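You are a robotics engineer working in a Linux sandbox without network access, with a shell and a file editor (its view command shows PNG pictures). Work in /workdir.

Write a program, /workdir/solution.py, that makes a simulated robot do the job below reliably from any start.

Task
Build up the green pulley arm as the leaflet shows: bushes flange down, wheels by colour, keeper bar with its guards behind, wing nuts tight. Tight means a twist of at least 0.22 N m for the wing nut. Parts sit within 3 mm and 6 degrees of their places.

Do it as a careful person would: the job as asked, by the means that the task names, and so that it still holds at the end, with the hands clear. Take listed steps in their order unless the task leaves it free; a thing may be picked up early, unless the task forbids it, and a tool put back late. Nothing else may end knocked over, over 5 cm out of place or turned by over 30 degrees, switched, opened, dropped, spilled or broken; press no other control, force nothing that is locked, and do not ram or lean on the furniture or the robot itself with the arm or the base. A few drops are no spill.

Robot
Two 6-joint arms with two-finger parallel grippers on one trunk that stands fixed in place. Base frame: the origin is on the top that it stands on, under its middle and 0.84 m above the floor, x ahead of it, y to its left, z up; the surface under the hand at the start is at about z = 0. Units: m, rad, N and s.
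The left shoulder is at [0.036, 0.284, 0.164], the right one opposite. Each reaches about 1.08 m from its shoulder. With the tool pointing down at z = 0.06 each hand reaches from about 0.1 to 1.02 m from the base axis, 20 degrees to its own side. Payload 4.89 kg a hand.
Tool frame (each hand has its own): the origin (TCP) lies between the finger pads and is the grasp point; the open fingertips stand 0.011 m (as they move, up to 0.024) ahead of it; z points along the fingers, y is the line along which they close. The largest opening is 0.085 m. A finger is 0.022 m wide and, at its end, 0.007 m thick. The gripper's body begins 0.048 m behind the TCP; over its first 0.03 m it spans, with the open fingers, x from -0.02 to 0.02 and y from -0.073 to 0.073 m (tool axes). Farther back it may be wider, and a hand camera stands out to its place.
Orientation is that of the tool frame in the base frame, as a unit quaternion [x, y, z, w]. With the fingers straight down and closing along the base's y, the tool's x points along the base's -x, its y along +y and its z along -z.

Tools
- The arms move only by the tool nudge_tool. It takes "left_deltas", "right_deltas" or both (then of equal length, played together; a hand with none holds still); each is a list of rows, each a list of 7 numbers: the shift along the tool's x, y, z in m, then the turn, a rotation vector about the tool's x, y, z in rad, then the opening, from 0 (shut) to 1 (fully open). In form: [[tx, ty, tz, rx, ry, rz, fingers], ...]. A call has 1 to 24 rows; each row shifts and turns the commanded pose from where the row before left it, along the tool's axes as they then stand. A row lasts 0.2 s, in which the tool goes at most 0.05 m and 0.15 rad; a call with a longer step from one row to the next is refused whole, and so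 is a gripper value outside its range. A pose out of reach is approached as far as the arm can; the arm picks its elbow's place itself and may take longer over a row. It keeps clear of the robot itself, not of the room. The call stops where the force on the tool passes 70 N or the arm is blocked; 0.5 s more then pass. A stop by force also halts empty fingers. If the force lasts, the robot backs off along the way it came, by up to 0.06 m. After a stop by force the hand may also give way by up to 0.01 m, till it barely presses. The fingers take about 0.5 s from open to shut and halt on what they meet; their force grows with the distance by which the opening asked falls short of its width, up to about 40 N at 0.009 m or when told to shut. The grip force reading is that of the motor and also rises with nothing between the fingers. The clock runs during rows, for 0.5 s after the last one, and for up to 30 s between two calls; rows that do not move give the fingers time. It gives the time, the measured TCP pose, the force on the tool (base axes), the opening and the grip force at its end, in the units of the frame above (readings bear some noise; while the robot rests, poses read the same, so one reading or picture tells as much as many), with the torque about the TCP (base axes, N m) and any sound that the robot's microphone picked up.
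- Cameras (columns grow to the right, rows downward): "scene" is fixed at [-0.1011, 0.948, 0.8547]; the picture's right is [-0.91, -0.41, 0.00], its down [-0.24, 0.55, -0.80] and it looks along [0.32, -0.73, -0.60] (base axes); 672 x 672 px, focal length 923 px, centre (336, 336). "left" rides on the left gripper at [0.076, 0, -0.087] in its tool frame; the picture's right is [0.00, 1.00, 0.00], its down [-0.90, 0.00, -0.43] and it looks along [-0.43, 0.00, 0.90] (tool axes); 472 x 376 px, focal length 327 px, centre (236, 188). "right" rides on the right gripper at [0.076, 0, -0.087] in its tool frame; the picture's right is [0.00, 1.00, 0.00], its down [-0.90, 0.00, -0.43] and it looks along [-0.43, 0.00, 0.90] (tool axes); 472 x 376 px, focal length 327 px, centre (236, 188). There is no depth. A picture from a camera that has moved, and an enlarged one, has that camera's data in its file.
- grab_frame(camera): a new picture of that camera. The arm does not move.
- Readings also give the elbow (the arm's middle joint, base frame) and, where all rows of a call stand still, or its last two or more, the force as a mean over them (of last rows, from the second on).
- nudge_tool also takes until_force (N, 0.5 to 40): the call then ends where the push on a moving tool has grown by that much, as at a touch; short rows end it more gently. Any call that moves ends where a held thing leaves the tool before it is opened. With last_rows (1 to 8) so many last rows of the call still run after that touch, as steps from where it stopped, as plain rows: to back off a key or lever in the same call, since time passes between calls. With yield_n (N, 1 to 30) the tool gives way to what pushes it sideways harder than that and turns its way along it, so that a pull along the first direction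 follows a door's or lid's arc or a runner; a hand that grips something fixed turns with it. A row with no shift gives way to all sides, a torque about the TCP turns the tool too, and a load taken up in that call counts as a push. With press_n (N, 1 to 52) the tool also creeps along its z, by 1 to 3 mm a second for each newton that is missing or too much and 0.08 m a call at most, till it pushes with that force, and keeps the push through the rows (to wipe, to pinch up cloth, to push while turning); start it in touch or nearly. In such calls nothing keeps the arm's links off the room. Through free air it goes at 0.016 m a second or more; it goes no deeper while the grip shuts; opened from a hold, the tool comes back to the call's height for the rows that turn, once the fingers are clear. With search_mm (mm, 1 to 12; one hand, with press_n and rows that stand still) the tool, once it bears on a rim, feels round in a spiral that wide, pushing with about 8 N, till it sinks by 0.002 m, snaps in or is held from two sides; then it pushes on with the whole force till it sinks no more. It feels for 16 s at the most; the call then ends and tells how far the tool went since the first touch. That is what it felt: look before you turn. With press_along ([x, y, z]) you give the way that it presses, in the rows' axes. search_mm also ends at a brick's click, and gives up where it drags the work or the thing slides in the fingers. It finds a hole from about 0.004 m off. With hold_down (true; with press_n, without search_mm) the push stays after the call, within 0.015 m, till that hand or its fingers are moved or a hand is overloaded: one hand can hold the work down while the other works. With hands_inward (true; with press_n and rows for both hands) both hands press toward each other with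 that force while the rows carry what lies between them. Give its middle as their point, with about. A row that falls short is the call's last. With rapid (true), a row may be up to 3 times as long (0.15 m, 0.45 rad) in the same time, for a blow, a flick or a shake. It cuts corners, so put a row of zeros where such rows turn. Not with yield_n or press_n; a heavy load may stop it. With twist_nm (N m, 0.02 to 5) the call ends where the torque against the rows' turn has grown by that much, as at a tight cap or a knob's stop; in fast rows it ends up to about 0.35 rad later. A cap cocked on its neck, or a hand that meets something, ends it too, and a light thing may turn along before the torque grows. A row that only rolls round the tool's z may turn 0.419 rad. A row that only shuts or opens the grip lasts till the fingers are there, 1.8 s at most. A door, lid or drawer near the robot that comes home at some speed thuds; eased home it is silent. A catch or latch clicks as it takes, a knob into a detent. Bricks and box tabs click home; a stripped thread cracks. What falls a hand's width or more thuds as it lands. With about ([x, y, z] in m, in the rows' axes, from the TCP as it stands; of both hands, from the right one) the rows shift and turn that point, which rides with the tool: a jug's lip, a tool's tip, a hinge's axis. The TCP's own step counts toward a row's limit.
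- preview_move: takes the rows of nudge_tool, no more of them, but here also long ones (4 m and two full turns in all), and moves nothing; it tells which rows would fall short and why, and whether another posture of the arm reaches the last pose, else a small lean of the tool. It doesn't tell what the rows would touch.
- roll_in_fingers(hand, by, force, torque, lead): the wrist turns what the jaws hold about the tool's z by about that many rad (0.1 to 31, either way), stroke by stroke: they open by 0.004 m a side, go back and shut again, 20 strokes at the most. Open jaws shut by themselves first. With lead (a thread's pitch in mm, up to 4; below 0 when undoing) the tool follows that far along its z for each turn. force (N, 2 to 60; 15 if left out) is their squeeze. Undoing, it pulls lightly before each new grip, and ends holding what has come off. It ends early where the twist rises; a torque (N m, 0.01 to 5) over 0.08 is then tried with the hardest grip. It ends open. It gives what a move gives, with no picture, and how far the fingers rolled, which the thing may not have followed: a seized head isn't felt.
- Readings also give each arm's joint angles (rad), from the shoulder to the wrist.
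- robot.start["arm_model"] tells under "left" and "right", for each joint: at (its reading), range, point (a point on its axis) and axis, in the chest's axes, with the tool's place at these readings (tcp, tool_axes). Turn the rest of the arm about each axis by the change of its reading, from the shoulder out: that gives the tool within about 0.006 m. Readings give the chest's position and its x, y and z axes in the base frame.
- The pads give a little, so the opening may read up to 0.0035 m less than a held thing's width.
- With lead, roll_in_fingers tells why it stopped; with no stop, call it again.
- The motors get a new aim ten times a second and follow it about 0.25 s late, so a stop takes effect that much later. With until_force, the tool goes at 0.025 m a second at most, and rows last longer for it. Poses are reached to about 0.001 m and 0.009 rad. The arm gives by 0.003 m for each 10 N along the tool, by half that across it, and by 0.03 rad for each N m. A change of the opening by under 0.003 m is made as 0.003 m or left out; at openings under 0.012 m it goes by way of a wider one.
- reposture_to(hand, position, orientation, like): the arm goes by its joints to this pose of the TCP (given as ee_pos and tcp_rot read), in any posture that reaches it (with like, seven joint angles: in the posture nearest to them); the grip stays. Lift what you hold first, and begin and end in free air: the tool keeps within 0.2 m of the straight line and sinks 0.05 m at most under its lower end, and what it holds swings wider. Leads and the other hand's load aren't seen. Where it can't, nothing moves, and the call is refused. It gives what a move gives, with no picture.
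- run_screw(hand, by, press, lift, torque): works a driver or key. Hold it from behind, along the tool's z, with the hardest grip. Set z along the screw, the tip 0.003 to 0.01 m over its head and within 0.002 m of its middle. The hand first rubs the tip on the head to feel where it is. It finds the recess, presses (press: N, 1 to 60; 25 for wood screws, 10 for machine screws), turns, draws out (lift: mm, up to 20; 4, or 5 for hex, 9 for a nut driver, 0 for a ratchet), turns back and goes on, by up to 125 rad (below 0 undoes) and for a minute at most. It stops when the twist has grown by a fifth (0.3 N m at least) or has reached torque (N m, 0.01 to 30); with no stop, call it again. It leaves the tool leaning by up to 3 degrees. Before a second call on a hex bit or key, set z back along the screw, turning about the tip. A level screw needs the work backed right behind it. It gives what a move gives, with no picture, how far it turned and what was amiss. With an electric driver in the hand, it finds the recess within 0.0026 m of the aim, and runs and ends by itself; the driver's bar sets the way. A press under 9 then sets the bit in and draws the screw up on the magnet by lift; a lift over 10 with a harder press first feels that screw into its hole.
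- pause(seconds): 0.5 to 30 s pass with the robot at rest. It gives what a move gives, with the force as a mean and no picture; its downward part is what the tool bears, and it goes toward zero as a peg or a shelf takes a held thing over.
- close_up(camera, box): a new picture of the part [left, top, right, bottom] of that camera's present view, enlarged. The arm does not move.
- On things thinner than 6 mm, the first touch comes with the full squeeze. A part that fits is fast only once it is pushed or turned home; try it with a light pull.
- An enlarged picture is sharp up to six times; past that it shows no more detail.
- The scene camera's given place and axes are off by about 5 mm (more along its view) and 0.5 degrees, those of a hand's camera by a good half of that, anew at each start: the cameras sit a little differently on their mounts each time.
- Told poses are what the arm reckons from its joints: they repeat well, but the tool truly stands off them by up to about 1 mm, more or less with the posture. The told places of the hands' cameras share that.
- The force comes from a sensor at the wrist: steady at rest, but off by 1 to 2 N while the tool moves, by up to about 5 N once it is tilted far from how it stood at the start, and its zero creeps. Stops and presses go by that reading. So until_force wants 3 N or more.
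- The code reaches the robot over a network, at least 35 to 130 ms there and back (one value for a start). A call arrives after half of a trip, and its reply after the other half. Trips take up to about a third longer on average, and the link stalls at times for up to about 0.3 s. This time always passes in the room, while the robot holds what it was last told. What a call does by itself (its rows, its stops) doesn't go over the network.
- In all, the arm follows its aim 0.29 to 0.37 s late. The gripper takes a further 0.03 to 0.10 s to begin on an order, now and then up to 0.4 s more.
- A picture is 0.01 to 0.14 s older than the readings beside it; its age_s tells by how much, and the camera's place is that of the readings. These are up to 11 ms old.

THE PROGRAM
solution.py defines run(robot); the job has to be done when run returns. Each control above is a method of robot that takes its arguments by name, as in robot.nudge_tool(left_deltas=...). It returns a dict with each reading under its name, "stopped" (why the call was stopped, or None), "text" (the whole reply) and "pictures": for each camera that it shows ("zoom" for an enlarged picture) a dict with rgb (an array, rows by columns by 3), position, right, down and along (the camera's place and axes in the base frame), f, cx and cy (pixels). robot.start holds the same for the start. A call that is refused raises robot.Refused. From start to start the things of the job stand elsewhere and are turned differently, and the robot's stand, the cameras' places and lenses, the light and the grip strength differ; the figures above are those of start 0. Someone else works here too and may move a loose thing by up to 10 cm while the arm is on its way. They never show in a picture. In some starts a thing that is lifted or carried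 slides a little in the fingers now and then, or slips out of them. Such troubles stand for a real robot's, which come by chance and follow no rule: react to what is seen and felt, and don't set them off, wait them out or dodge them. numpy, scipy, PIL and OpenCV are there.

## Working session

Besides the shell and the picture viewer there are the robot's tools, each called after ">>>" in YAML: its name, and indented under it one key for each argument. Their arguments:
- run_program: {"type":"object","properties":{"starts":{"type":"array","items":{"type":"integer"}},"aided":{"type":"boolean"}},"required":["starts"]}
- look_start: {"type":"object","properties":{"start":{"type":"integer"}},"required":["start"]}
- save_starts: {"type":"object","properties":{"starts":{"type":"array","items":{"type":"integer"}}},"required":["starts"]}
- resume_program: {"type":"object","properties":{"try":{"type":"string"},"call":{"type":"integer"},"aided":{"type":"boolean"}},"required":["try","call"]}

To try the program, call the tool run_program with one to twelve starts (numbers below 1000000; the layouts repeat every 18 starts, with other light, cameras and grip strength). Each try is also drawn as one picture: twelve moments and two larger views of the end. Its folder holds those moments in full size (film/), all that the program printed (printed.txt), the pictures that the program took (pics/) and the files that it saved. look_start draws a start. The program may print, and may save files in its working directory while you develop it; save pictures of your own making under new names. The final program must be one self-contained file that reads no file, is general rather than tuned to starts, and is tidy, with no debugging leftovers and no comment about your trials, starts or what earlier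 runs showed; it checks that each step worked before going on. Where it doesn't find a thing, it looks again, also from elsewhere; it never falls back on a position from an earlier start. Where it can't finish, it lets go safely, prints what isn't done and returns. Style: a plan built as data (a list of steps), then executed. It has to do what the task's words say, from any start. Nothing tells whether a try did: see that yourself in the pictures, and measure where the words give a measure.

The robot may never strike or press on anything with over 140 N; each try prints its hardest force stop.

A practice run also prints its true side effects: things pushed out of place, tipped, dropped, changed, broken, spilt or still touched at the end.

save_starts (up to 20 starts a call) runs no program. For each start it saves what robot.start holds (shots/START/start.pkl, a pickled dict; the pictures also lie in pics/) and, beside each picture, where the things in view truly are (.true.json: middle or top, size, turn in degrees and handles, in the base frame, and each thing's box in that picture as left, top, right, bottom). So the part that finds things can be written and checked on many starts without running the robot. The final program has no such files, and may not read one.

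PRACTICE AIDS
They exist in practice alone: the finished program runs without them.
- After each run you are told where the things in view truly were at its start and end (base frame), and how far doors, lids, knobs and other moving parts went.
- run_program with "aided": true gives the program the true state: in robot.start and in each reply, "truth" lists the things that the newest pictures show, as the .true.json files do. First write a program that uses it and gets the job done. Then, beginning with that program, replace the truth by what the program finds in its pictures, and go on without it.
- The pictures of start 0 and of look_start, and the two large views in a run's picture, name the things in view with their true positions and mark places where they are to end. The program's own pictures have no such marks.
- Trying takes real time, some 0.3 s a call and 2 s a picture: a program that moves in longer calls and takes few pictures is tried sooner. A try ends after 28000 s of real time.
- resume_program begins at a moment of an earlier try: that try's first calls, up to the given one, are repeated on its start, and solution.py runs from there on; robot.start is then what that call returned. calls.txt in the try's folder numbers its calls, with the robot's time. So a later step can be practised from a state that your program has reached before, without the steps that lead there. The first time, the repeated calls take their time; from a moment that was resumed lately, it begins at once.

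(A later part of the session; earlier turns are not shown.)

```bash
cd /workdir && cat src/c_view.py src/d_find.py
```

```text
# ---------------------------------------------------------------- pictures and model fitting

def sample(image, uv):
    """The image's values at the pixel places uv (rows x columns x 2); zero outside."""
    uv = (uv - 0.5).astype(np.float32)
    parts = [cv2.remap(image, uv[i:i + 30000], None, cv2.INTER_LINEAR) for i in range(0, len(uv), 30000)]
    return np.concatenate(parts)


class View:
    """A picture, its camera (x right, y down, z along the view) and its field of edges."""

    def __init__(self, picture, lens):
        axes = np.column_stack([picture["right"], picture["down"], picture["along"]])
        self.told = Pose(np.array(picture["position"], float), axes)
        self.told_f = float(picture["f"])
        self.correct(lens)
        self.rgb = np.asarray(picture["rgb"], np.float32)
        self.centre = np.array([picture["cx"], picture["cy"]], float)
        self.size = np.array(self.rgb.shape[1::-1])
        smooth = cv2.GaussianBlur(np.log(self.rgb + 40), (0, 0), 1.0)
        gx, gy = (cv2.Sobel(smooth, cv2.CV_32F, *order) / 8 for order in ((1, 0), (0, 1)))
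        xx, yy, xy = (gx * gx).sum(2), (gy * gy).sum(2), (gx * gy).sum(2)
        self.tensor = np.dstack([xx - yy, 2 * xy, xx + yy])
        self.faint = 6 * float(np.median(xx + yy)) + 0.008 ** 2

    def correct(self, lens):
        """lens: the camera's shift (3) and turn (3) on its mount, and the share by which its focal length is off."""
        self.camera = self.told @ Pose(lens[:3], turn(lens[3:6]))
        self.f = self.told_f * (1 + lens[6])

    def project(self, points):
        local = (np.asarray(points) - self.camera.p) @ self.camera.R
        return self.centre + self.f * local[..., :2] / np.maximum(local[..., 2:], 1e-3)

    def scale(self, point):
        """Pixels for each metre at a point."""
        return self.f / max((point - self.camera.p) @ self.camera.R[:, 2], 1e-3)

    def shows(self, points, margin=0):
        uv = self.project(points)
        return np.all((uv >= margin) & (uv <= self.size - margin), axis=-1)

    def on_level(self, uv, z):
        """Where the rays through the pixels meet the level plane at height z."""
        uv = np.asarray(uv, float)
        rays = np.concatenate([(uv - self.centre) / self.f, np.ones_like(uv[..., :1])], -1) @ self.camera.R.T
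        return self.camera.p + rays * (z - self.camera.p[2]) / rays[..., 2:]

    def normals(self, points, ways):
        along = unit(self.project(points + ways * 1e-4) - self.project(points))
        return np.column_stack([-along[:, 1], along[:, 0]])

    def edge_field(self, blur):
        """Edge direction as a double angle, of length 1 on a clear edge, spread over blur pixels."""
        field = self.tensor[..., :2] / (self.tensor[..., 2:] + 4 * self.faint)
        return cv2.GaussianBlur(field, (0, 0), blur)

    def edge_offsets(self, uv, normals, reach):
        """How far along its normal the best edge within reach lies from each place, and how clear it is."""
        offsets = np.arange(-math.ceil(reach) - 1, math.ceil(reach) + 2, dtype=float)
        values = sample(self.tensor, uv[:, None] + normals[:, None] * offsets[:, None])
        across = (values[..., :2] * double_angle(normals)[:, None]).sum(2)
        strength = np.sqrt(np.maximum(across + values[..., 2], 0) / 2)
        before, middle, after = strength[:, :-2], strength[:, 1:-1], strength[:, 2:]
        clear = np.maximum(across / (values[..., 2] + self.faint), 0)[:, 1:-1] ** 2
        clear = clear * ((middle >= before) & (middle > after))
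        place = offsets[1:-1] + np.clip(0.5 * (before - after) / (before - 2 * middle + after - 1e-9), -0.5, 0.5)
        best = np.argmax(clear * np.sqrt(middle) * np.exp(-1.5 * (place / reach) ** 2), axis=1)
        rows = np.arange(len(uv))
        return place[rows, best], clear[rows, best]


def double_angle(normals):
    return np.column_stack([normals[:, 0] ** 2 - normals[:, 1] ** 2, 2 * normals[:, 0] * normals[:, 1]])


def level_grid(radius, step):
    line = np.arange(-math.ceil(radius / step), math.ceil(radius / step) + 1) * step
    shifts = np.array([(x, y, 0.0) for x in line for y in line])
    return shifts[np.linalg.norm(shifts, axis=1) <= radius + step / 2]


def search(view, model, poses, shifts, blur, screens=(), keep=3):
    """The best few of the poses, each under the one of the shifts that lays most of its edges on the picture's."""
    field = view.edge_field(max(0.8, blur * view.scale(poses[0].p)))
    found = []
    for pose in poses:
        points, ways = model.edges(pose, view.camera.p, screens)
        if len(points) < 8:
            continue
        some = np.linspace(0, len(points) - 1, min(len(points), 260)).astype(int)
        directions = double_angle(view.normals(points[some], ways[some]))
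        values = sample(field, view.project(points[some] + shifts[:, None]))
        scores = np.einsum("spk,pk->s", values, directions) / len(some)
        found.append((scores.max(), pose.shifted(shifts[scores.argmax()])))
    return [pose for _, pose in sorted(found, key=lambda pair: -pair[0])[:keep]]


@dataclass
class Fit:
    pose: Pose
    score: float  # the share of the model's edges that the picture bears out


def best_of(fits, enough=1.0):
    """The best of the fits. It asks for no more of them once one is good enough."""
    best = Fit(Pose(np.zeros(3), UPRIGHT), 0.0)
    for found in fits:
        if found.score > best.score:
            best = found
        if best.score > enough:
            break
    return best


def refine(view, model, start, freedom, screens, reach):
    """Pulls a pose onto the picture's edges. freedom: how far it may shift along and turn about the base axes."""
    freedom = np.asarray(freedom, float)
    pose, moved, score = start, np.zeros(6), 0.0
    for share in (1, 0.8, 0.6, 0.45, 0.3, 0.2, 0.2, 0.2):
        points, ways = model.edges(pose, view.camera.p, screens)
        shown = view.shows(points, 3)
        points, ways = points[shown], ways[shown]
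        if len(points) < 8:
            return Fit(start, 0.0)
        span = max(1.5, share * reach * view.scale(points.mean(0)))
        uv, normals = view.project(points), view.normals(points, ways)
        offsets, clear = view.edge_offsets(uv, normals, span)
        slopes = np.column_stack([((view.project(points + 1e-5 * axis) - uv) * normals).sum(1) / 1e-5
                                  for axis in np.eye(3)])
        slopes = np.hstack([slopes, np.cross(points - pose.p, slopes)]) * freedom / span
        miss = offsets / span
        weight = clear / (1 + 4 * miss ** 2)
        moved += np.linalg.solve(slopes.T @ (slopes * weight[:, None]) + np.eye(6), slopes.T @ (weight * miss) - moved)
        pose = Pose(start.p + (moved * freedom)[:3], turn((moved * freedom)[3:]) @ start.R)
        score = float(np.mean(np.minimum(1, 1.5 * clear) * (np.abs(miss) < 1)))
    return Fit(pose, score)


def fit(view, model, poses, shifts, freedom, blur=0.5 * MM, screens=(), keep=3):
    """The best fit of a model to a picture, from among the poses and their shifts."""
    return best_of(refine(view, model, pose, freedom, screens, 3 * blur)
                   for pose in search(view, model, poses, shifts, blur, screens, keep))


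# ---------------------------------------------------------------- where parts may be, in a wide picture

FAINT, LIKELY, CLEAR, SURE = 0.38, 0.5, 0.62, 0.68  # scores of a fit
FLOORS = (3 * MM, 27 * MM, 48 * MM)  # heights of the tray's floor, and of what else a part may come to lie on


def tints(rgb):
    """Redness, blueness and brightness, each as a logarithm."""
    logs = np.log(rgb + 12)
    return logs[..., 0] - logs[..., 1], logs[..., 2] - logs[..., :2].mean(-1), logs.mean(-1)


class TopView:
    """A wide picture redrawn as seen from straight above, on the level plane at height z."""

    CELL = 1.5 * MM

    def __init__(self, view, z, screens):
        self.view = view
        middle = view.on_level(view.size * [0.5, 0.4], z)
        xs, ys = np.mgrid[-0.28:0.28:self.CELL, -0.45:0.45:self.CELL]
        self.points = middle + np.dstack([xs, ys, np.zeros_like(xs)])
        self.uv = view.project(self.points)
        covered = hidden(self.points.reshape(-1, 3), view.camera.p, screens).reshape(xs.shape)
        self.valid = view.shows(self.points, 2) & ~covered
        self.red, self.blue, self.bright = tints(sample(view.rgb, self.uv))

    def blur(self, image, size):
        return cv2.GaussianBlur(np.asarray(image * self.valid, np.float32), (0, 0), size / self.CELL)

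    def contrast(self, image):
        """How the image differs from the surface round about."""
        filled = np.where(self.valid, image, np.median(image[self.valid]))
        coded = np.clip((filled - np.median(filled)) * 100 + 128, 0, 255).astype(np.uint8)
        return (coded.astype(np.float32) - cv2.medianBlur(coded, 61)) / 100

    def peaks(self, image, apart, count):
        image = np.where(self.valid, image, -1).astype(np.float32)
        window = np.ones((2 * round(apart / self.CELL) + 1,) * 2, np.uint8)
        rows, columns = np.nonzero((image == cv2.dilate(image, window)) & (image > 0.2 * image.max()))
        order = np.argsort(-image[rows, columns])[:count]
        return list(self.points[rows[order], columns[order]])

    def strips(self, mask, length):
        """The middles, headings and lengths of the patches of the mask that may be part of a thing that long."""
        mask = cv2.morphologyEx((mask & self.valid).astype(np.uint8), cv2.MORPH_OPEN, np.ones((5, 5), np.uint8))
        count, labels = cv2.connectedComponents(mask)
        found = []
        for label in range(1, count):
            points = self.points[labels == label]
            if len(points) > 500:
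                way = np.linalg.svd(points - points.mean(0), full_matrices=False)[2][0]
                along = (points - points.mean(0)) @ way
                if 0.4 * length < np.ptp(along) < 1.4 * length:
                    found.append((points.mean(0) + way * (along.min() + along.max()) / 2, heading(way), np.ptp(along)))
        return found

    def small_things(self, tinted, count):
        """Spots with that tint and with edges running in all directions."""
        tensor = sample(self.view.tensor, self.uv)
        tensor = tensor / (tensor[..., 2:] + 4 * self.view.faint)
        a, b, total = (self.blur(tensor[..., k], 7 * MM) for k in range(3))
        tinted = np.clip(tinted, 0, 1)
        spot = np.maximum(self.blur(tinted, 6 * MM) - self.blur(tinted, 20 * MM), 0)
        return self.peaks((total - np.hypot(a, b)) * spot, 15 * MM, count)

    def green(self):
        return self.blur(self.red, 3 * MM) < -0.1

    def black(self):
        return (self.contrast(self.bright) < -0.35) & (np.abs(self.red) < 0.17) & (np.abs(self.blue) < 0.25)

    def bushes(self):
        return self.small_things((-self.contrast(self.blue) - 0.1) / 0.3 * (self.contrast(self.red) > -0.05), 12)

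    def nuts(self):
        return self.small_things(self.contrast(self.blue) / 0.15 * (np.abs(self.red - 0.02) < 0.15), 24)

    def wheels(self):
        ring = np.vstack([circle(radius * MM, 0, count=32) for radius in (7.5, 12.7, 21.7, 28, 28)])
        tensor = sample(self.view.edge_field(0.6), self.uv)
        middle = self.view.on_level(self.view.size * [0.5, 0.4], 0)
        directions = double_angle(self.view.normals(middle + ring, np.cross(UP, unit(ring))))
        kernels = np.zeros((2, 41, 41), np.float32)
        rows, columns = (ring[:, :2] / self.CELL + 20).round().astype(int).T
        for k in range(2):
            np.add.at(kernels[k], (rows, columns), directions[:, k])
        return self.peaks(sum(cv2.filter2D(tensor[..., k], -1, kernels[k]) for k in range(2)), 25 * MM, 8)


def recognise(view, kind, point, radius, floors):
    """The part of that kind that shows within the radius of the point, and rests on one of the floors."""
    blur = max(0.6 * MM, 2 / view.scale(point))
    shifts = level_grid(radius, 1.5 * blur)
    origins = [at_height(view.on_level(view.project(point), floor + 15 * MM), floor) for floor in floors]
    best = best_of((fit(view, kind.model, [pose.shifted(origin) for pose in poses], shifts,
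                        [0.01, 0.01, kind.width / 8, sway, sway, 0.1], blur, keep=keep)
                    for origin in origins for poses, sway, keep in ((kind.standing, 0, 3), (kind.lying, 0.1, 6))), SURE)
    if kind is not WHEELS and best.score > LIKELY and is_brass(view, kind.model, best.pose) != (kind is BUSHES):
        return Fit(best.pose, 0.0)
    return best


def recognise_strip(top, mask, model, floor):
    """A long thing that lies level at that height, by the patches of its colour."""
    low, high = model.corners[:, 0].min(), model.corners[:, 0].max()
    fits = []
    for centre, angle, length in top.strips(mask, high - low):
        slack = abs(high - low - length) / 2 + 0.045
        shifts = np.mgrid[-slack:slack:1.5 * MM, -0.02:0.02:1.5 * MM, 0:1].reshape(3, -1).T @ rz(angle).T
        attitudes = [rz(angle + flip + 0.015 * k) for flip in (0, math.pi) for k in range(-4, 5)]
        poses = [Pose(at_height(centre, floor) - R[:, 0] * (low + high) / 2, R) for R in attitudes]
        fits.append(fit(top.view, model, poses, shifts, [0.01, 0.01, 0.002, 0, 0, 0.05], 1.2 * MM, keep=6))
    return best_of(fits)


def outline_mask(view, model, pose):
    mask = np.zeros(view.rgb.shape[:2], np.uint8)
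    for corners in model.pieces:
        cv2.fillConvexPoly(mask, cv2.convexHull(view.project(pose.place(corners)).round().astype(np.int32)), 1)
    return mask


def is_brass(view, model, pose):
    blue = tints(view.rgb)[1]
    return np.median(blue[outline_mask(view, model, pose) > 0]) < min(np.median(blue), -0.35)


def clutter(view, model, pose, places):
    """For each set of points beside a part, how many sharp edges of other things the picture shows there."""
    energy = view.tensor[..., 2]
    edges = energy / (energy + 10 * view.faint + 0.03 ** 2)
    edges[cv2.dilate(outline_mask(view, model, pose), np.ones((9, 9), np.uint8)) > 0] = 0
    edges = cv2.GaussianBlur(edges ** 2, (0, 0), 3)
    return sample(edges, view.project(np.array(places))).mean(axis=1)


def wheel_colour(view, pose):
    face = pose.place(np.vstack([circle(radius * MM, 16 * MM) for radius in (16, 19, 25)]))
    red, blue, _ = (np.median(tint) for tint in tints(sample(view.rgb, view.project(face)[None])))
    surroundings = np.median(tints(view.rgb[::4, ::4])[1])
    if red > 0.35:
        return "red"
    if red < -0.11 and blue > 0.1:
        return "blue"
    return "yellow" if blue < min(0.6 * surroundings, -0.1) else "white"


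def wheel_orders(rgb):
    """What each drawing of the finished arm in a picture shows: the wheels' colours from the wall plate on."""
    red, blue, bright = tints(cv2.GaussianBlur(rgb, (0, 0), 0.7))
    paper = bright >= np.percentile(bright, 70)
    red, blue, bright = (tint - np.median(tint[paper]) for tint in (red, blue, bright))
    inks = {"red": red > 0.55, "blue": (blue > 0.35) & (red < -0.12),
            "yellow": (blue < -0.55) & (red > -0.05) & (red < 0.35) & (bright > -1.0)}
    drawn = (bright < -0.6) | inks["yellow"]
    count, labels, boxes, _ = cv2.connectedComponentsWithStats(
        cv2.morphologyEx(drawn.astype(np.uint8), cv2.MORPH_CLOSE, np.ones((3, 3), np.uint8)))
    orders = []
    for label in range(1, count):
        left, top, width, height, area = boxes[label]
        cut_off = min(left, top) == 0 or left + width == rgb.shape[1] or top + height == rgb.shape[0]
        drawing = labels == label
        if cut_off or area < 500 or np.median(bright[drawing]) > -0.8:
            continue
        if any((ink & drawing).sum() < 0.01 * area for ink in inks.values()):
            continue
        pixels = np.argwhere(drawing)
        along, across = (pixels @ np.linalg.svd(pixels - pixels.mean(0), full_matrices=False)[2].T).T
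        along = (along - along.min()) / np.ptp(along)
        if np.ptp(across[along > 0.88]) > np.ptp(across[along < 0.12]):
            along = 1 - along
        stations = (np.array(STATIONS) + 215) / 365
        order = ["white"] * 4
        for colour, ink in inks.items():
            misses = np.abs(stations - np.median(along[ink[drawing]]))
            if misses.min() < 0.07:
                order[misses.argmin()] = colour
        if len(set(order)) == 4:
            orders.append(tuple(order))
    return orders
```

```bash
cd /workdir && cat src/e_hand.py src/g_plan.py
```

```text
# ---------------------------------------------------------------- the hand

FULL_OPENING = 0.085
ROW_SHIFT, ROW_TURN, ROW_ROLL = 0.045, 0.14, 0.41  # the most that one row is to go
ROLL_RANGE = 2.95  # of the wrist's last joint, either way


class Setback(Exception):
    """Something did not go as meant; the step may be tried again."""


def fingertips(opening):
    """How far the fingertips stand ahead of the TCP."""
    return MM * np.interp(opening / MM, [0, 12, 25, 39, 56, 64, 85], [24.1, 24.5, 24, 22.7, 19.8, 17.9, 11.3])


def gripper_points(opening, length):
    """Points of the fingers and of what carries them, from the tips back by that length, in the tool's frame."""
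    return np.array([(x, side * (opening / 2 + out * (7 * MM + 10 * back ** 2)), fingertips(opening) - back)
                     for back in np.arange(0, length, 5 * MM) for x in (-0.011, 0, 0.011)
                     for out in (0, 0.5, 1) for side in (1, -1)])


def pointing(yaw, lean=(0, 0, 0)):
    """The fingers down, turned by yaw about the vertical and then leant by a level rotation vector."""
    return turn(lean) @ rz(yaw) @ DOWN


def lean_and_yaw(R):
    axis = np.cross(-UP, R[:, 2])
    lean = unit(axis) * math.atan2(np.linalg.norm(axis), -R[2, 2])
    return lean, heading(-turn(lean).T @ R[:, 0])


class Hand:
    """One arm with its gripper and camera."""

    def __init__(self, robot, side):
        self.robot, self.side, self.reading = robot, side, robot.start
        self.sense = 1 if side == "left" else -1
        model = robot.start["arm_model"][side]
        self.swivel = np.add(model["point"][0], robot.start["chest position"])  # on the first joint's axis
        self.offset = np.subtract(model["tcp"], model["point"][0]) @ model["axis"][1]  # of the tool, to the left
        self.opening = min(self.width, FULL_OPENING)
        self.lens = np.zeros(7)
        first = View(robot.start["pictures"][side], self.lens)
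        self.mount, self.f, self.size = self.pose.inverse() @ first.told, first.f, first.size

    def read(self, name):
        return np.array(self.reading[f"{self.side}_{name}"], float)

    @property
    def pose(self):
        return Pose(self.read("ee_pos"), Rotation.from_quat(self.read("tcp_rot")).as_matrix())

    @property
    def width(self):
        return float(self.read("width"))

    @property
    def roll(self):
        """The wrist's last joint, counted as the yaw is."""
        return self.sense * float(self.read("joint angles")[6])

    @property
    def push(self):
        """The force with which the hand bears down."""
        return float(self.read("contact_force")[2])

    @property
    def twist(self):
        """The torque with which the hand turns a thing clockwise, as seen from above."""
        return float(self.read("torque")[2])

    @property
    def tip_height(self):
        return self.pose.place([0, 0, fingertips(self.width)])[2]

    def bearing(self, point):
        """The yaw at which the wrist's last joint is mid-range, with the fingers down over the point."""
        return heading(point - self.swivel) - math.asin(np.clip(self.offset / level_gap(point, self.swivel), -1, 1))

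    def row(self, shift=(0, 0, 0), rotation=(0, 0, 0)):
        return [float(value) for value in (*shift, *rotation, self.opening / FULL_OPENING)]

    def rows_to(self, target, pace=ROW_SHIFT):
        """Rows from the present pose to the target, turning the way that the wrist has room for."""
        ends = []
        for pose in (self.pose, target):
            lean, yaw = lean_and_yaw(pose.R)
            bearing = self.bearing(pose.p)
            ends.append(np.array([*pose.p, *lean, bearing + wrap(yaw - bearing)]))
        way = ends[1] - ends[0]
        count = math.ceil(max(np.linalg.norm(way[:3]) / pace, np.linalg.norm(way[3:]) / (0.9 * ROW_TURN), 1))
        poses = [Pose(state[:3], pointing(state[6], state[3:6])) for state in np.linspace(*ends, count + 1)]
        steps = [a.inverse() @ b for a, b in zip(poses, poses[1:])]
        return [self.row(step.p, turn_vector(step.R)) for step in steps]

    def send(self, rows, **options):
        """Plays the rows, and returns why they were stopped, if they were."""
        for first in range(0, len(rows), 24):
            self.reading = self.robot.nudge_tool(**{f"{self.side}_deltas": rows[first:first + 24]}, **options)
            if self.reading["stopped"]:
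                return self.reading["stopped"]
        return None

    def move(self, target, pace=ROW_SHIFT, rest=0):
        """A move through free air; rest: how many rows the hand then stands still for."""
        start = self.pose
        for _ in range(3):
            stop = self.send(self.rows_to(target, pace) + [self.row()] * rest)
            if not stop and np.linalg.norm(self.pose.p - target.p) < 0.02:
                return
            if stop and "left the tool" not in stop:
                self.send(self.rows_to(start, pace)[:2])
                break
        raise Setback(f"the {self.side} hand did not get through: {stop or 'out of reach'}")

    def rise(self, z, pace=ROW_SHIFT):
        if self.pose.p[2] < z - 5 * MM:
            self.move(Pose(at_height(self.pose.p, z), self.pose.R), pace)

    def descend(self, target, rest=0):
        """Goes down to the target by feel. If it meets something, it goes back."""
        start = self.pose
        if self.feel(target.p - start.p, 6, 5 * MM):
            self.move(start)
            raise Setback("the hand met something on its way down")
        self.move(target, rest=rest)

    def align(self, target):
        """Comes down on the target, at the end in short steps that each take out what the last one missed by."""
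        self.descend(target.shifted(5 * MM * UP), rest=1)
        free = self.push
        for above in (2.5 * MM, 0, 0, 0):
            self.move(target.shifted(above * UP), rest=1)
            if self.push > free + 6:
                raise Setback("the hand met something on its way down")
            miss = self.pose.inverse() @ target
            if not above and np.linalg.norm(miss.p[:2]) < 0.35 * MM and np.linalg.norm(turn_vector(miss.R)) < 0.005:
                return

    def shift(self, shift, pace, rest=0):
        """A short step that may end in touch, where the arm gives."""
        self.send(self.rows_to(self.pose.shifted(shift), pace) + [self.row()] * rest)

    def feel(self, shift, force, pace):
        """Shifts the hand until it meets that force, and tells whether it did."""
        stop = self.send(self.rows_to(self.pose.shifted(shift), pace), until_force=force)
        return bool(stop) and "left the tool" not in stop

    def set_jaws(self, opening):
        self.opening = opening
        self.send([self.row()])

    def roll_rows(self, angle, pace=ROW_ROLL):
        count = max(1, math.ceil(abs(angle) / pace))
        return [self.row(rotation=(0, 0, angle / count))] * count

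    def fingers(self):
        """The fingers, as solids that hide what lies behind them."""
        half, ahead = self.width / 2, fingertips(self.width)
        return [face_planes(self.pose.place(block((-0.0115, 0.0115), (side * half, side * (half + 0.02)),
                                                  (-0.05, ahead + 0.5 * MM)))) for side in (1, -1)]

    def look(self):
        return View(self.robot.grab_frame(camera=self.side)["pictures"][self.side], self.lens)

    def enlarge(self, centre, width):
        box = self.size * np.clip(width / self.size[0], 1 / 6, 1)
        corner = np.clip(centre - box / 2, 0, self.size - box)
        reply = self.robot.close_up(camera=self.side, box=[int(round(v)) for v in (*corner, *(corner + box))])
        return View(reply["pictures"]["zoom"], self.lens)

    def look_at(self, point, field):
        """An enlarged picture round the point, field metres wide there."""
        local = (self.pose @ self.mount @ Pose(self.lens[:3], turn(self.lens[3:6]))).inverse().place(point)
        return self.enlarge(self.size / 2 + self.f * local[:2] / local[2], self.f * field / local[2])


# ---------------------------------------------------------------- the plan

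ATTEMPTS = 6
STUDS = range(len(STATIONS))
PLAN = [
    ("lift the hands clear", Job.clear_hands, ()),
    ("find the pulley arm", Job.find_arm, ()),
    ("read the wheels' order from the leaflet", Job.read_leaflet, ()),
    ("find the wheels", Job.take_stock, ()),
    ("calibrate the camera", Job.calibrate, ()),
    ("measure the pulley arm", Job.find_arm, ()),
    *[(f"fit the bush on stud {i + 1}", Job.fit_part, (BUSHES, i)) for i in STUDS],
    *[(f"fit the wheel on stud {i + 1}", Job.fit_part, (WHEELS, i)) for i in STUDS],
    ("fit the keeper bar", Job.fit_part, (BARS, 1)),
    *[(f"screw the wing nut tight on stud {i + 1}", Job.fit_nut, (i,)) for i in STUDS],
    ("take the hand away", Job.withdraw, ()),
]


def run(robot):
    job = Job(robot)
    troubles = (Setback, robot.Refused)
    for index, (name, action, arguments) in enumerate(PLAN):
        for _ in range(ATTEMPTS):
            try:
                action(job, *arguments)
                break
            except troubles as trouble:
                print(f"{name}: {trouble}")
                with suppress(*troubles):
                    job.let_go()
        else:
            with suppress(*troubles):
                job.withdraw()
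            print("Not done:", "; ".join(step[0] for step in PLAN[index:]))
            return
    print("The pulley arm is built up.")
```

```bash
cd /workdir && head -c 29000 src/f_job.py
```

```text
# ---------------------------------------------------------------- the job

TRAVEL = 0.125  # TCP height at which the fingers and their load clear the tray and the arm
ABOVE_ALL = 0.29  # and at which they clear what stands round the work
BESIDE = np.array([0.04, 0.0, 0.0])  # from a thing to the TCP, for a steep view of it past the fingers
SURVEYS = [(0.36, 0.02, 0.45), (0.30, 0.04, 0.45), (0.33, -0.12, 0.29), (0.33, 0.18, 0.29),
           (0.25, -0.12, 0.29), (0.25, 0.18, 0.29)]
PROPPED, FALLEN, OVERTURNED = 0.12, 0.8, 1.92  # the tilts from which on a part counts as such
PLAY = 9 * MM  # by which the fingers open wider than what they are to pinch
TIGHT = 0.38  # N m: well over what is asked, and well under what would drag the pulley arm round
STROKE_END = -1.15  # the wrist's roll at the end of a half turn; it leaves room for the tightening


class Job:
    def __init__(self, robot):
        self.hand, self.other = Hand(robot, "right"), Hand(robot, "left")
        self.arm = None  # pose of the pulley arm: x from its wall plate to its free end
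        self.studs = []  # the studs' tops
        self.ground = None  # opposite corners of the patch of bench that the arm and its parts take up
        self.colours = None  # of the wheels, from the wall plate on
        self.begun = set()  # (kind, station) of the parts that the hand has set about
        self.fitted = set()  # and of those that are home
        self.seen = []  # (kind, colour, point) of the loose parts
        self.clearings = []  # (kind, point) of the flat places from which parts were taken
        self.failed_grips = []  # (point, yaw)
        self.held = None  # (kind, the tool's pose when it took the part, the part's pose in the tool)
        self.unloaded = 0.0  # what the push last read in free air

    # ---- getting about

    def on_ground(self, point):
        return self.ground is None or np.all((self.ground[0] < point[:2]) & (point[:2] < self.ground[1]))

    def travel(self, point, R=DOWN, z=TRAVEL, rest=2):
        """Goes over a point. If that is off the known ground, it comes to it from above."""
        target = Pose(at_height(point, z), R)
        if z >= ABOVE_ALL or self.on_ground(target.p) or self.on_ground(target.p - BESIDE):
            self.hand.rise(min(z, TRAVEL))
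            return self.hand.move(target, rest=rest)
        self.hand.rise(ABOVE_ALL)
        self.hand.move(Pose(at_height(point, ABOVE_ALL), R))
        self.hand.descend(target, rest)

    def overview(self, place):
        if not self.held:
            self.hand.opening = FULL_OPENING
        self.travel(place, pointing(0, (0, 0.22, 0)), place[2])
        view = self.hand.look()
        return view, TopView(view, 18 * MM, self.hand.fingers())

    def clear_hands(self):
        """Lifts both hands. The idle arm rears up and turns inward, which takes its shoulder out of the way."""
        self.other.rise(0.55)
        self.other.move(Pose(np.array([0.36, 0.05, 0.95]), rz(-0.6) @ ry(-1.4) @ DOWN))
        self.hand.rise(0.42)

    def withdraw(self):
        self.hand.rise(TRAVEL)
        self.hand.move(Pose(np.array([0.35, -0.1, 0.35]), DOWN))

    def let_go(self):
        """Puts back what the hand carries, or else opens it where it is, and lifts it."""
        hand, held, self.held = self.hand, self.held, None
        if held and hand.width > 2 * MM:
            kind, taken_at, _ = held
            self.travel(taken_at.p, taken_at.R, rest=0)
            hand.feel(-UP * TRAVEL, 5, 2.5 * MM)
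            self.occupy(taken_at.p)
        if hand.opening == 0:
            hand.set_jaws(min(hand.width + 16 * MM, FULL_OPENING))
        if hand.pose.p[2] < 0.06:
            hand.shift(-hand.pose.R[:, 2] * 0.04, 0.01)
        hand.rise(TRAVEL)

    def free_places(self, kind, part):
        """Other flat places that have room for a part, those near the middle of the work first."""
        places = [point for former, point in self.clearings if (former is WHEELS or kind is not WHEELS)
                  and all(level_gap(point, note[2]) > 0.045 for note in self.seen)]
        return sorted(places, key=lambda point: level_gap(point, self.arm.p) + (level_gap(point, part.p) < 0.03))

    def occupy(self, place):
        self.clearings = [clearing for clearing in self.clearings if level_gap(clearing[1], place) > 0.02]

    # ---- finding things

    def arm_model(self):
        return pulley_arm(sum(kind is WHEELS for kind, _ in self.fitted), (BARS, 1) in self.fitted)

    def find_arm(self):
        """Finds the pulley arm by its colour or, where parts cover that, round where it last stood."""
        model = self.arm_model()

        def sightings():
            for place in SURVEYS[1:] + SURVEYS[:1]:
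                view, top = self.overview(place)
                yield recognise_strip(top, top.green(), model, 0)
                if self.arm:
                    poses = [Pose(self.arm.p, rz(0.025 * k) @ self.arm.R) for k in range(-20, 21)]
                    yield fit(view, model, poses, level_grid(0.11, 3 * MM), [0.01, 0.01, 0.002, 0, 0, 0.05], 2 * MM,
                              keep=8)

        best = best_of(sightings(), SURE)
        if best.score < LIKELY:
            raise Setback("the pulley arm was not found")
        self.arm = Pose(at_height(best.pose.p, 0), best.pose.R)
        self.studs = [self.arm.place([x * MM, 0, STUD_TOP]) for x in STATIONS]

    def on_a_stud(self, view, point):
        """Whether what a view shows at the point may be a stud, or a part that is on one."""
        return any(level_gap(view.on_level(view.project(point), z), top) < 12 * MM
                   for top in self.studs for z in (0.03, 0.045, 0.06))

    def look_for(self, kind, point, radius, floors):
        """The pose of a loose part of that kind near the point, or None, and the enlarged view that shows it."""
        view = self.hand.look_at(point, kind.field)
        found = recognise(view, kind, point, radius, floors)
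        usual = self.on_ground(found.pose.p) and found.pose.p[2] < 0.02
        loose = all(level_gap(found.pose.p, top) > 12 * MM for top in self.studs)
        return found.pose if loose and found.score > (LIKELY if usual else CLEAR) else None, view

    def survey(self, place, kind, count, floors=FLOORS[:1]):
        """Notes the loose parts of a kind that show from a place, until count of them are noted."""
        view, top = self.overview(place)
        found = []
        for point in {"bush": top.bushes, "wheel": top.wheels, "wing nut": top.nuts}[kind.name]():
            if len(found) == count:
                break
            if self.on_a_stud(view, point) or any(level_gap(point, known) < 0.02 for _, _, known in found):
                continue
            part, close = self.look_for(kind, point, 14 * MM, floors)
            if part:
                found.append((kind, wheel_colour(close, part) if kind is WHEELS else None, part.place([0, 0, 0.01])))
        self.seen = [note for note in self.seen if note[0] is not kind] + found

    def find_part(self, kind, colour, near, count):
        """A loose part's pose and the close view that shows it. count: how many of its kind are loose."""
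        for tries, place in enumerate([None] + SURVEYS):
            if place:
                self.survey(place, kind, count, FLOORS[:tries])
            notes = [note for note in self.seen if note[0] is kind and colour in (None, note[1])]
            for note in sorted(notes, key=lambda note: level_gap(note[2], near)):
                self.seen = [other for other in self.seen if other is not note]
                self.hand.opening = kind.opening
                self.travel(note[2] + BESIDE)
                part, view = self.look_for(kind, note[2], 18 * MM, FLOORS)
                if part and (colour is None or wheel_colour(view, part) == colour):
                    return part, view
        raise Setback(f"no loose {colour + ' ' if colour else ''}{kind.name} was found")

    def find_bar(self):
        for place in SURVEYS:
            _, top = self.overview(place)
            found = best_of((recognise_strip(top, top.black(), BAR, floor) for floor in (21 * MM, 45 * MM)), CLEAR)
            if found.score > FAINT:
                self.hand.opening = BARS.opening
                self.travel(found.pose.p, pointing(heading(found.pose.R[:, 0])), 0.16)
                found = fit(self.hand.look(), BAR, [found.pose], level_grid(0.015, 1 * MM),
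                            [0.01, 0.01, 0.01, 0.1, 0.03, 0.05], 0.8 * MM, self.hand.fingers())
                if found.score > LIKELY:
                    return found.pose
        raise Setback("the keeper bar was not found")

    def measure_stud(self, station):
        """Measures a stud's top from where the hand is. Tells whether it stands where it was thought to."""
        expected = self.studs[station]
        found = fit(self.hand.look_at(expected, 0.04), STUD_END, [Pose(expected, UPRIGHT)],
                    level_grid(6 * MM, 0.3 * MM), [0.01, 0.01, 0, 0, 0, 0], 0.25 * MM)
        if found.score > LIKELY:
            self.studs[station] = found.pose.p
        return found.score > LIKELY

    def measure_held(self):
        """The pose of the carried part in the tool's frame."""
        hand = self.hand
        kind, taken_at, expected = self.held
        if abs(hand.width - kind.width) > 3 * MM:
            raise Setback(f"the {kind.name} is no longer in the fingers")
        tool, pivot = hand.pose, np.array([0, 0, 0.018])
        view = hand.look() if kind is BARS else hand.look_at((tool @ expected).place([0, 0, 0.01]), 0.7 * kind.field)

        def slid_by(steps, radius):
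            tilts = np.arange(-steps, steps + 1) * 0.06
            spins = tilts[::2] if kind is NUTS else [0]
            poses = [tool @ Pose(pivot - ry(tilt) @ pivot, ry(tilt)) @ expected @ Pose(np.zeros(3), rz(spin))
                     for tilt in tilts for spin in spins]
            shifts = level_grid(radius, 0.6 * MM)[:, [0, 2, 1]] @ tool.R.T
            return fit(view, kind.model, poses, shifts, [0.005] * 3 + [0.05] * 3, 0.4 * MM, hand.fingers(), keep=5)

        best = best_of((slid_by(*scope) for scope in ((0, 3 * MM), (8, 10 * MM))), SURE)
        if best.score > FAINT:
            self.held = (kind, taken_at, tool.inverse() @ best.pose)
        return self.held[2]

    def seen_on_stud(self, kind, station):
        """Looks at a stud, and returns the pose of the part of that kind on it, or None."""
        place = self.studs[station]
        self.travel(place + BESIDE)
        if kind is BARS:
            view, origin, attitudes = self.hand.look(), self.arm_middle().p, [self.arm_middle().R]
        else:
            view, origin = self.hand.look_at(at_height(place, kind.seat + 0.012), 0.7 * kind.field), place
            attitudes = [pose.R for pose in kind.standing]
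        heights = np.arange(kind.seat - 2 * MM, STUD_TOP + 2 * MM, 0.8 * MM)
        shifts = np.vstack([level_grid(1.2 * MM, 0.6 * MM) + UP * (z - kind.seat) for z in heights])
        screens = self.hand.fingers() + [face_planes(stud(0) * MM + at_height(top, 0)) for top in self.studs]
        found = fit(view, kind.model, [Pose(at_height(origin, kind.seat), R) for R in attitudes], shifts,
                    [0.003] * 3 + [0.03] * 3, 0.4 * MM, screens)
        return found.pose if found.score > FAINT else None

    def arm_middle(self):
        """The middle of the row of studs, and its direction, as last measured."""
        return Pose(np.mean(self.studs, axis=0), rz(heading(self.studs[-1] - self.studs[0])))

    # ---- preparing

    def take_stock(self):
        """Finds the wheels. With the pulley arm they mark out the ground where the hand has room."""
        wheels = {}
        for place in SURVEYS:
            self.survey(place, WHEELS, len(self.colours))
            wheels.update({colour: point for _, colour, point in self.seen})
            if len(wheels) == len(self.colours):
                points = np.array([*self.studs, *wheels.values()])[:, :2]
                self.ground = (points.min(axis=0) - 0.05, points.max(axis=0) + 0.05)
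                return
        raise Setback("the four wheels were not found")

    def calibrate(self):
        """Finds how the camera sits on its mount, from several views of one wheel."""
        hand = self.hand
        wheel, _ = self.find_part(WHEELS, None, self.arm.p + [0, 0.1, 0], 4)
        top = wheel.place([0, 0, 16 * MM])
        hand.opening = FULL_OPENING
        views = []
        for offset, yaw, lean in (((0.03, 0.05, 0.13), 0, 0), ((0, 0, 0.07), 1.5, 0), ((0, 0, 0.07), 0, 0.3),
                                  ((0, 0, 0.07), -1.5, 0), ((0, 0, 0.07), 0, -0.45), ((0, -0.04, 0.19), 0, 0)):
            hand.move(Pose(top + ry(lean) @ offset, pointing(yaw, (0, lean, 0))), rest=2)
            views.append(hand.look_at(top, 0.095))
        lens, centre, ring = hand.lens, wheel.p, circle(0.025, 16 * MM)

        def misses(values):
            for view in views:
                view.correct(values[:7])
            return np.concatenate([((view.project(ring + values[7:]) - uv) / view.scale(centre)).ravel()
                                   for view, uv in zip(views, seen)])

        usual = np.array([0.003] * 3 + [0.006] * 3 + [0.004])
        for radius in (12 * MM, 2 * MM):
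            fits = [fit(view, WHEEL, [Pose(centre, UPRIGHT)], level_grid(radius, 0.6 * MM), [0.01] * 3 + [0] * 3,
                        0.6 * MM) for view in views]
            seen = [view.project(ring + found.pose.p) for view, found in zip(views, fits)]
            values = least_squares(lambda x: np.r_[misses(x) / (0.4 * MM), x[:7] / usual], np.r_[lens, centre],
                                   x_scale=MM).x
            worst = np.abs(misses(values)).max()
            lens, centre = values[:7], values[7:]
        if worst > 0.8 * MM or min(found.score for found in fits) < LIKELY:
            raise Setback("the views of the wheel do not agree")
        hand.lens = lens
        self.seen.append((WHEELS, wheel_colour(views[0], Pose(centre, UPRIGHT)), top))

    def read_leaflet(self):
        hand, readings = self.hand, []
        for ahead, aside, lean in ((0.13, -0.1, -0.55), (0.1, 0.0, -0.6), (0.1, -0.2, -0.6), (0.13, -0.1, -0.3)):
            hand.move(Pose(at_height(self.arm.p + [ahead, aside, 0], 0.34), pointing(0, (0, lean, 0))), rest=1)
            for across, width in ((0.5, 1), (0.3, 0.55), (0.6, 0.55)):
                readings += wheel_orders(hand.enlarge(hand.size * [across, 0.3], hand.size[0] * width).rgb)
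            order = max(readings, key=readings.count, default=None)
            if readings.count(order) >= max(2, 0.75 * len(readings)):
                self.colours = order
                return
        raise Setback("the order of the wheels could not be read from the leaflet")

    # ---- taking parts

    def failed_yaws(self, part):
        return [yaw for point, yaw in self.failed_grips if level_gap(point, part.p) < 0.01]

    def yaw_cost(self, part, yaw):
        """Speaks for small yaws, and against those at which a grip of this part has failed."""
        return 0.003 * abs(yaw) + sum(math.cos(yaw - failed) ** 8 for failed in self.failed_yaws(part))

    def grip_yaw(self, kind, part, view):
        """The yaw at which to take a standing part: along a nut's wings, else where the fingers have most room."""
        if kind is NUTS:
            return wrap(heading(part.R[:, 0]) + 0.5, math.pi) - 0.5
        gap = np.linspace(kind.width / 2 + 2 * MM, kind.opening / 2 + 12 * MM, 9)
        footprint = np.array([(x, side * y, z) for x in np.linspace(-0.013, 0.013, 14) for y in gap
                              for side in (1, -1) for z in (2 * MM, 17 * MM)])
        yaws = np.arange(-7, 5) * math.pi / 12
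        crowding = clutter(view, kind.model, part, [part.p + footprint @ rz(yaw).T for yaw in yaws])
        return yaws[np.argmin(crowding + [self.yaw_cost(part, yaw) for yaw in yaws])]

    def best_pinch(self, kind, part, view):
        """The tool's pose and the width of a pinch that holds a part squarely and keeps clear of other things."""
        corners, to_arm, solids = part.place(kind.model.corners), self.arm.inverse(), self.arm_model().solids
        pinches, costs, footprints = [], [], []
        for yaw in self.hand.bearing(part.p) + np.arange(-10, 11) * math.pi / 12:
            closing = rz(yaw)[:, 1]
            along = corners @ closing
            a, b = (corners[np.abs(along - end) < 0.7 * MM].mean(0) for end in (along.min(), along.max()))
            width, skew = np.ptp(along), 1 - unit(b - a) @ closing
            gripper, tips = (gripper_points(width + PLAY, length) for length in (0.075, 0.02))
            for lean, aside in product((0, 0.35, 0.7), (0, 6 * MM, -6 * MM)):
                R = rz(yaw) @ ry(lean) @ DOWN
                grip = Pose((a + b) / 2 + R @ [aside, 0, 4 * MM - fingertips(width)], R)
                fouled = inside((to_arm @ grip).place(gripper), solids, 2 * MM)
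                pinches.append((grip, width))
                footprints.append(grip.place(tips))
                costs.append(3 * skew + 0.05 * lean + 3 * abs(aside) + self.yaw_cost(part, yaw)
                             + fouled.any() + 10 * fouled.mean())
        return pinches[np.argmin(clutter(view, kind.model, part, footprints) + costs)]

    def reach(self, kind, point, width, leeway):
        """Feels its way to the point, of which it may fall short by the leeway, and closes the fingers.
        At a touch it first backs off by as much as they lengthen in closing to the width."""
        hand = self.hand
        way = point - hand.pose.p
        self.unloaded = hand.push
        if hand.feel(way, 4, 2 * MM):
            hand.move(hand.pose.shifted(-unit(way) * (fingertips(width) - fingertips(hand.opening) + 0.7 * MM)))
        if (point - hand.pose.p) @ unit(way) > leeway:
            raise Setback(f"the fingers met something on their way to the {kind.name}")
        hand.set_jaws(0)

    def take(self, kind, part, yaw):
        """Grips a standing part from above and lifts it."""
        hand, R = self.hand, pointing(yaw)
        self.failed_grips.append((part.p, yaw))
        self.travel(part.p, R, rest=0)
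        hand.descend(Pose(at_height(part.p, max(part.p[2] + 0.06, 0.075)), R), rest=2)
        view = hand.look() if kind is BARS else hand.look_at(part.place([0, 0, 0.01]), 0.7 * kind.field)
        again = fit(view, kind.model, [part], level_grid(5 * MM, 0.6 * MM), [0.005, 0.005, 0.001, 0, 0, 0.05],
                    0.5 * MM, hand.fingers())
        if again.score < LIKELY:
            raise Setback(f"the {kind.name} is no longer where it was")
        part = again.pose
        height = part.p[2] + kind.tip_level + fingertips(kind.width)
        hand.descend(Pose(at_height(part.p, height + 0.028), R), rest=1)
        self.reach(kind, at_height(hand.pose.p, height), kind.width, kind.leeway)
        if abs(hand.width - kind.width) > 2 * MM:
            raise Setback(f"the fingers did not close on the {kind.name}")
        self.failed_grips.pop()
        in_tool = hand.pose.inverse() @ part
        self.held = (kind, hand.pose, Pose(in_tool.p * [1, 0, 1], in_tool.R))
        if kind in (BUSHES, WHEELS) and part.p[2] < 0.01:
            self.clearings.append((kind, part.p))
        hand.move(hand.pose.shifted(UP * 0.02), pace=0.01)

    def carry_to(self, kind, place, R):
        """Draws a pinched part out and sets it down at the place, with the tool in the attitude R."""
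        hand = self.hand
        back = -hand.pose.R[:, 2]
        if self.caught(back):
            raise Setback(f"what was taken for a {kind.name} is not loose")
        self.failed_grips.pop()
        self.held = (kind, hand.pose, None)
        hand.feel(back * 0.04, 6, 5 * MM)
        self.travel(place, pointing(lean_and_yaw(R)[1]), rest=0)
        hand.move(Pose(at_height(place - R[:, 2] * 0.02, 0.1), R))
        hand.descend(hand.pose.shifted(-UP * 0.04), rest=2)
        hand.feel(-UP * 0.06, 4, 1.5 * MM)
        self.held = None
        hand.set_jaws(hand.width + 10 * MM)
        hand.move(hand.pose.shifted(UP * 0.04), pace=0.01)
        hand.rise(TRAVEL)
        self.occupy(place)
        self.seen.append((kind, None, at_height(place, 0.014)))

    def stand_up(self, kind, part, place):
        """Takes a fallen part across its axis, swings it nearly upright and sets it down at the place.
        A nut that rests on its wing tips is only swung onto its side."""
        hand = self.hand
        axis, swing = part.R[:, 2], 1.05
        if part.tilt > OVERTURNED:
            axis, swing = unit(at_height(axis, 0)), part.tilt - 1.5
        centre, across = part.place([0, 0, kind.lying_grip]), unit(np.cross(axis, UP))
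        if kind is NUTS:
            across = unit(across + part.R[:, 0] * np.sign(part.R[:, 0] @ across))
        lean, yaw = lean_and_yaw(np.column_stack([axis, across, np.cross(axis, across)]))
        bearing = hand.bearing(centre)
        R = pointing(bearing + np.clip(wrap(yaw - bearing), -ROLL_RANGE, ROLL_RANGE), lean)
        self.failed_grips.append((part.p, yaw))
        hand.opening = kind.lying_width + 6 * MM
        self.travel(centre, R, rest=0)
        grip = centre - R[:, 2] * (fingertips(hand.opening) - 5 * MM)
        hand.align(Pose(grip + UP * (kind.lying_width / 2 + 8 * MM), R))
        self.reach(kind, at_height(hand.pose.p, grip[2] - 6 * MM), kind.lying_width, 16 * MM)
        if abs(hand.width - kind.lying_width) > 3 * MM:
            raise Setback(f"the fingers did not close on the fallen {kind.name}")
        self.carry_to(kind, place, pointing(math.pi / 2, (-swing, 0, 0)))

    def move_out(self, kind, part, view, place):
        """Pinches a part that is propped up or hemmed in, and carries it to the place."""
        hand = self.hand
        grip, width = self.best_pinch(kind, part, view)
        self.failed_grips.append((part.p, lean_and_yaw(grip.R)[1]))
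        hand.opening = width + PLAY
        before = grip.shifted(-grip.R[:, 2] * 0.035)
        self.travel(grip.p - grip.R[:, 2] * 0.08, grip.R, max(TRAVEL, grip.p[2] + 0.08), rest=0)
        hand.descend(grip.shifted(-grip.R[:, 2] * 0.08))
        hand.descend(before, rest=1)
        self.reach(kind, grip.p, width, 12 * MM)
        if not 3 * MM < hand.width < width + 4 * MM:
            raise Setback(f"the fingers did not close on the {kind.name}")
        self.carry_to(kind, place, grip.R)

    def awkward(self, kind, part):
        """Whether a part had better be moved to a flat, open place first."""
        along, across, _ = self.arm.inverse().place(part.p)
        by_the_arm = abs(across) < 0.07 and -0.27 < along < 0.2
        no_grip_left = (kind is NUTS or part.tilt > FALLEN) and len(self.failed_yaws(part)) > 0
        return by_the_arm or no_grip_left or PROPPED < part.tilt < FALLEN

    def fetch(self, kind, station):
        """Finds a part for the station and takes it, the right way up."""
        if kind is BARS:
            bar = self.find_bar()
            return self.take(kind, bar, wrap(heading(bar.R[:, 0]) + math.pi / 2, math.pi) - math.pi / 2)
        colour, near = self.colours[station] if kind is WHEELS else None, self.studs[station]
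        for _ in range(6):
            part, view = self.find_part(kind, colour, near, len(STATIONS) - station)
            places = self.free_places(kind, part)
            near = places[0] if places else part.p
            if places and self.awkward(kind, part):
                self.move_out(kind, part, view, near)
            elif part.tilt > FALLEN:
                self.stand_up(kind, part, near)
            else:
                return self.take(kind, part, self.grip_yaw(kind, part, view))
        raise Setback(f"the {kind.name} could not be set upright")

    # ---- fitting parts

    def hold_over(self, kind, station, yaw=None):
        """Brings the carried part in line with its stud or studs, just over their tops."""
        hand = self.hand
        for last in (False, True):
            if kind is BARS:
                row = self.arm_middle()
                tool = row.R @ self.held[2].R.T
                self.travel(self.studs[station] + row.R @ [0, 0.035, 0] + tool[:, 0] * -0.05,
                            pointing(lean_and_yaw(tool)[1]))
            else:
                self.travel(self.studs[station] + BESIDE)
            before = self.studs[station]
            if self.measure_stud(station):
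                break
            if last:
                raise Setback("the stud was not found")
            self.find_arm()
        held = self.measure_held()
        if kind is BARS:
            target = row.shifted(self.studs[station] - before)
        else:
            swing = np.cross((DOWN @ held.R)[:, 2], UP)
            R = turn(unit(swing) * math.asin(np.linalg.norm(swing))) @ DOWN @ held.R
            target = Pose(self.studs[station], rz(yaw or 0) @ R)
        tool = target.shifted(UP * 3 * MM) @ held.inverse()
        hand.move(Pose(at_height(tool.p, TRAVEL), tool.R))
        hand.align(tool)
        self.unloaded = hand.push
        return held

    def caught(self, way=UP):
        """Tries with a light pull whether the part in the fingers holds on to something."""
        for _ in range(2):
            self.hand.shift(way * 4 * MM, 1 * MM, rest=2)
            if self.hand.push < self.unloaded - 3.5:
                self.hand.shift(-way * 3 * MM, 1 * MM)
                return True
        return False

    def slide_on(self, kind, station):
        """Lowers the carried part over its stud as far as it goes lightly, and lets go of it."""
        hand = self.hand
        for depth in (9 * MM, 9 * MM, 3.5 * MM):
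            held = self.hold_over(kind, station)
            hand.feel(-UP * 9 * MM, 5, 1.2 * MM)
            if (hand.pose @ held).p[2] > STUD_TOP - 1.5 * MM:
                continue
            borne = hand.feel(UP * (kind.seat - 5 * MM - (hand.pose @ held).p[2]), 11, 2 * MM)
            underside = (hand.pose @ held).p[2]
            if underside < STUD_TOP - depth and (borne or underside > kind.seat - 3.5 * MM) or self.caught():
                self.held = None
                hand.set_jaws(kind.opening)
                return hand.rise(TRAVEL)
        raise Setback(f"the {kind.name} does not go over the stud")

    def press_home(self, kind, station):
        """Presses a part down with the fingertips, to either side of the stud."""
        hand = self.hand
        middle = self.arm_middle()
        place = middle.p if kind is BARS else self.studs[station]
        R = pointing(heading(middle.R[:, 0]) + math.pi / 2)
        hand.opening = kind.press_gap
        self.travel(place, R, rest=1)
        hand.align(Pose(at_height(place, STUD_TOP + 8 * MM + fingertips(kind.press_gap)), R))
        face = kind.seat + kind.press_face
        hand.feel(UP * (face - 2 * MM - hand.tip_height), 5, 2.5 * MM)
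        for _ in range(14):
            hand.shift(-UP * 3.9 * MM, 1 * MM)
            if hand.push > (20 if hand.tip_height < face + 0.3 * MM else 48):
                break
        hand.rise(TRAVEL)

    def resume(self, kind, station):
        """The pose of a part that an earlier attempt has left on its stud, or None."""
        part = self.seen_on_stud(kind, station) if (kind, station) in self.begun else None
        self.begun.add((kind, station))
        return part

    def fit_part(self, kind, station):
        """Sees to it that the part is on its stud and home."""
        part = self.resume(kind, station)
        if part is None:
            self.fetch(kind, station)
            self.slide_on(kind, station)
            part = self.seen_on_stud(kind, station)
        if part is not None and (kind is WHEELS or part.p[2] > kind.seat + 1.8 * MM):
            self.press_home(kind, station)
            part = self.seen_on_stud(kind, station)
        if part is None or part.p[2] > kind.seat + 1.8 * MM:
            raise Setback(f"the {kind.name} is not home")
        self.fitted.add((kind, station))

    def start_thread(self, station):
        """Sets the carried nut on its stud and turns it until a light pull shows that the thread has taken."""
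        hand = self.hand
        for _ in range(3):
            held = self.hold_over(NUTS, station, hand.bearing(self.studs[station]) + 2.75)
            if not hand.feel(-UP * 7 * MM, 4, 1 * MM):
                continue
            step = hand.row(rotation=hand.pose.R.T @ -UP * ROW_TURN)
            hand.send([step] * round((hand.roll - STROKE_END) / ROW_TURN), press_n=5, about=[float(v) for v in held.p])
            if self.caught():
                self.held = None
                hand.set_jaws(0.05)
                return lean_and_yaw(hand.pose.R)[1]
        raise Setback("the wing nut's thread does not take")

    def wind_tight(self, at_rest):
        """Turns the gripped nut on in small steps, until two in a row have met the full t
```

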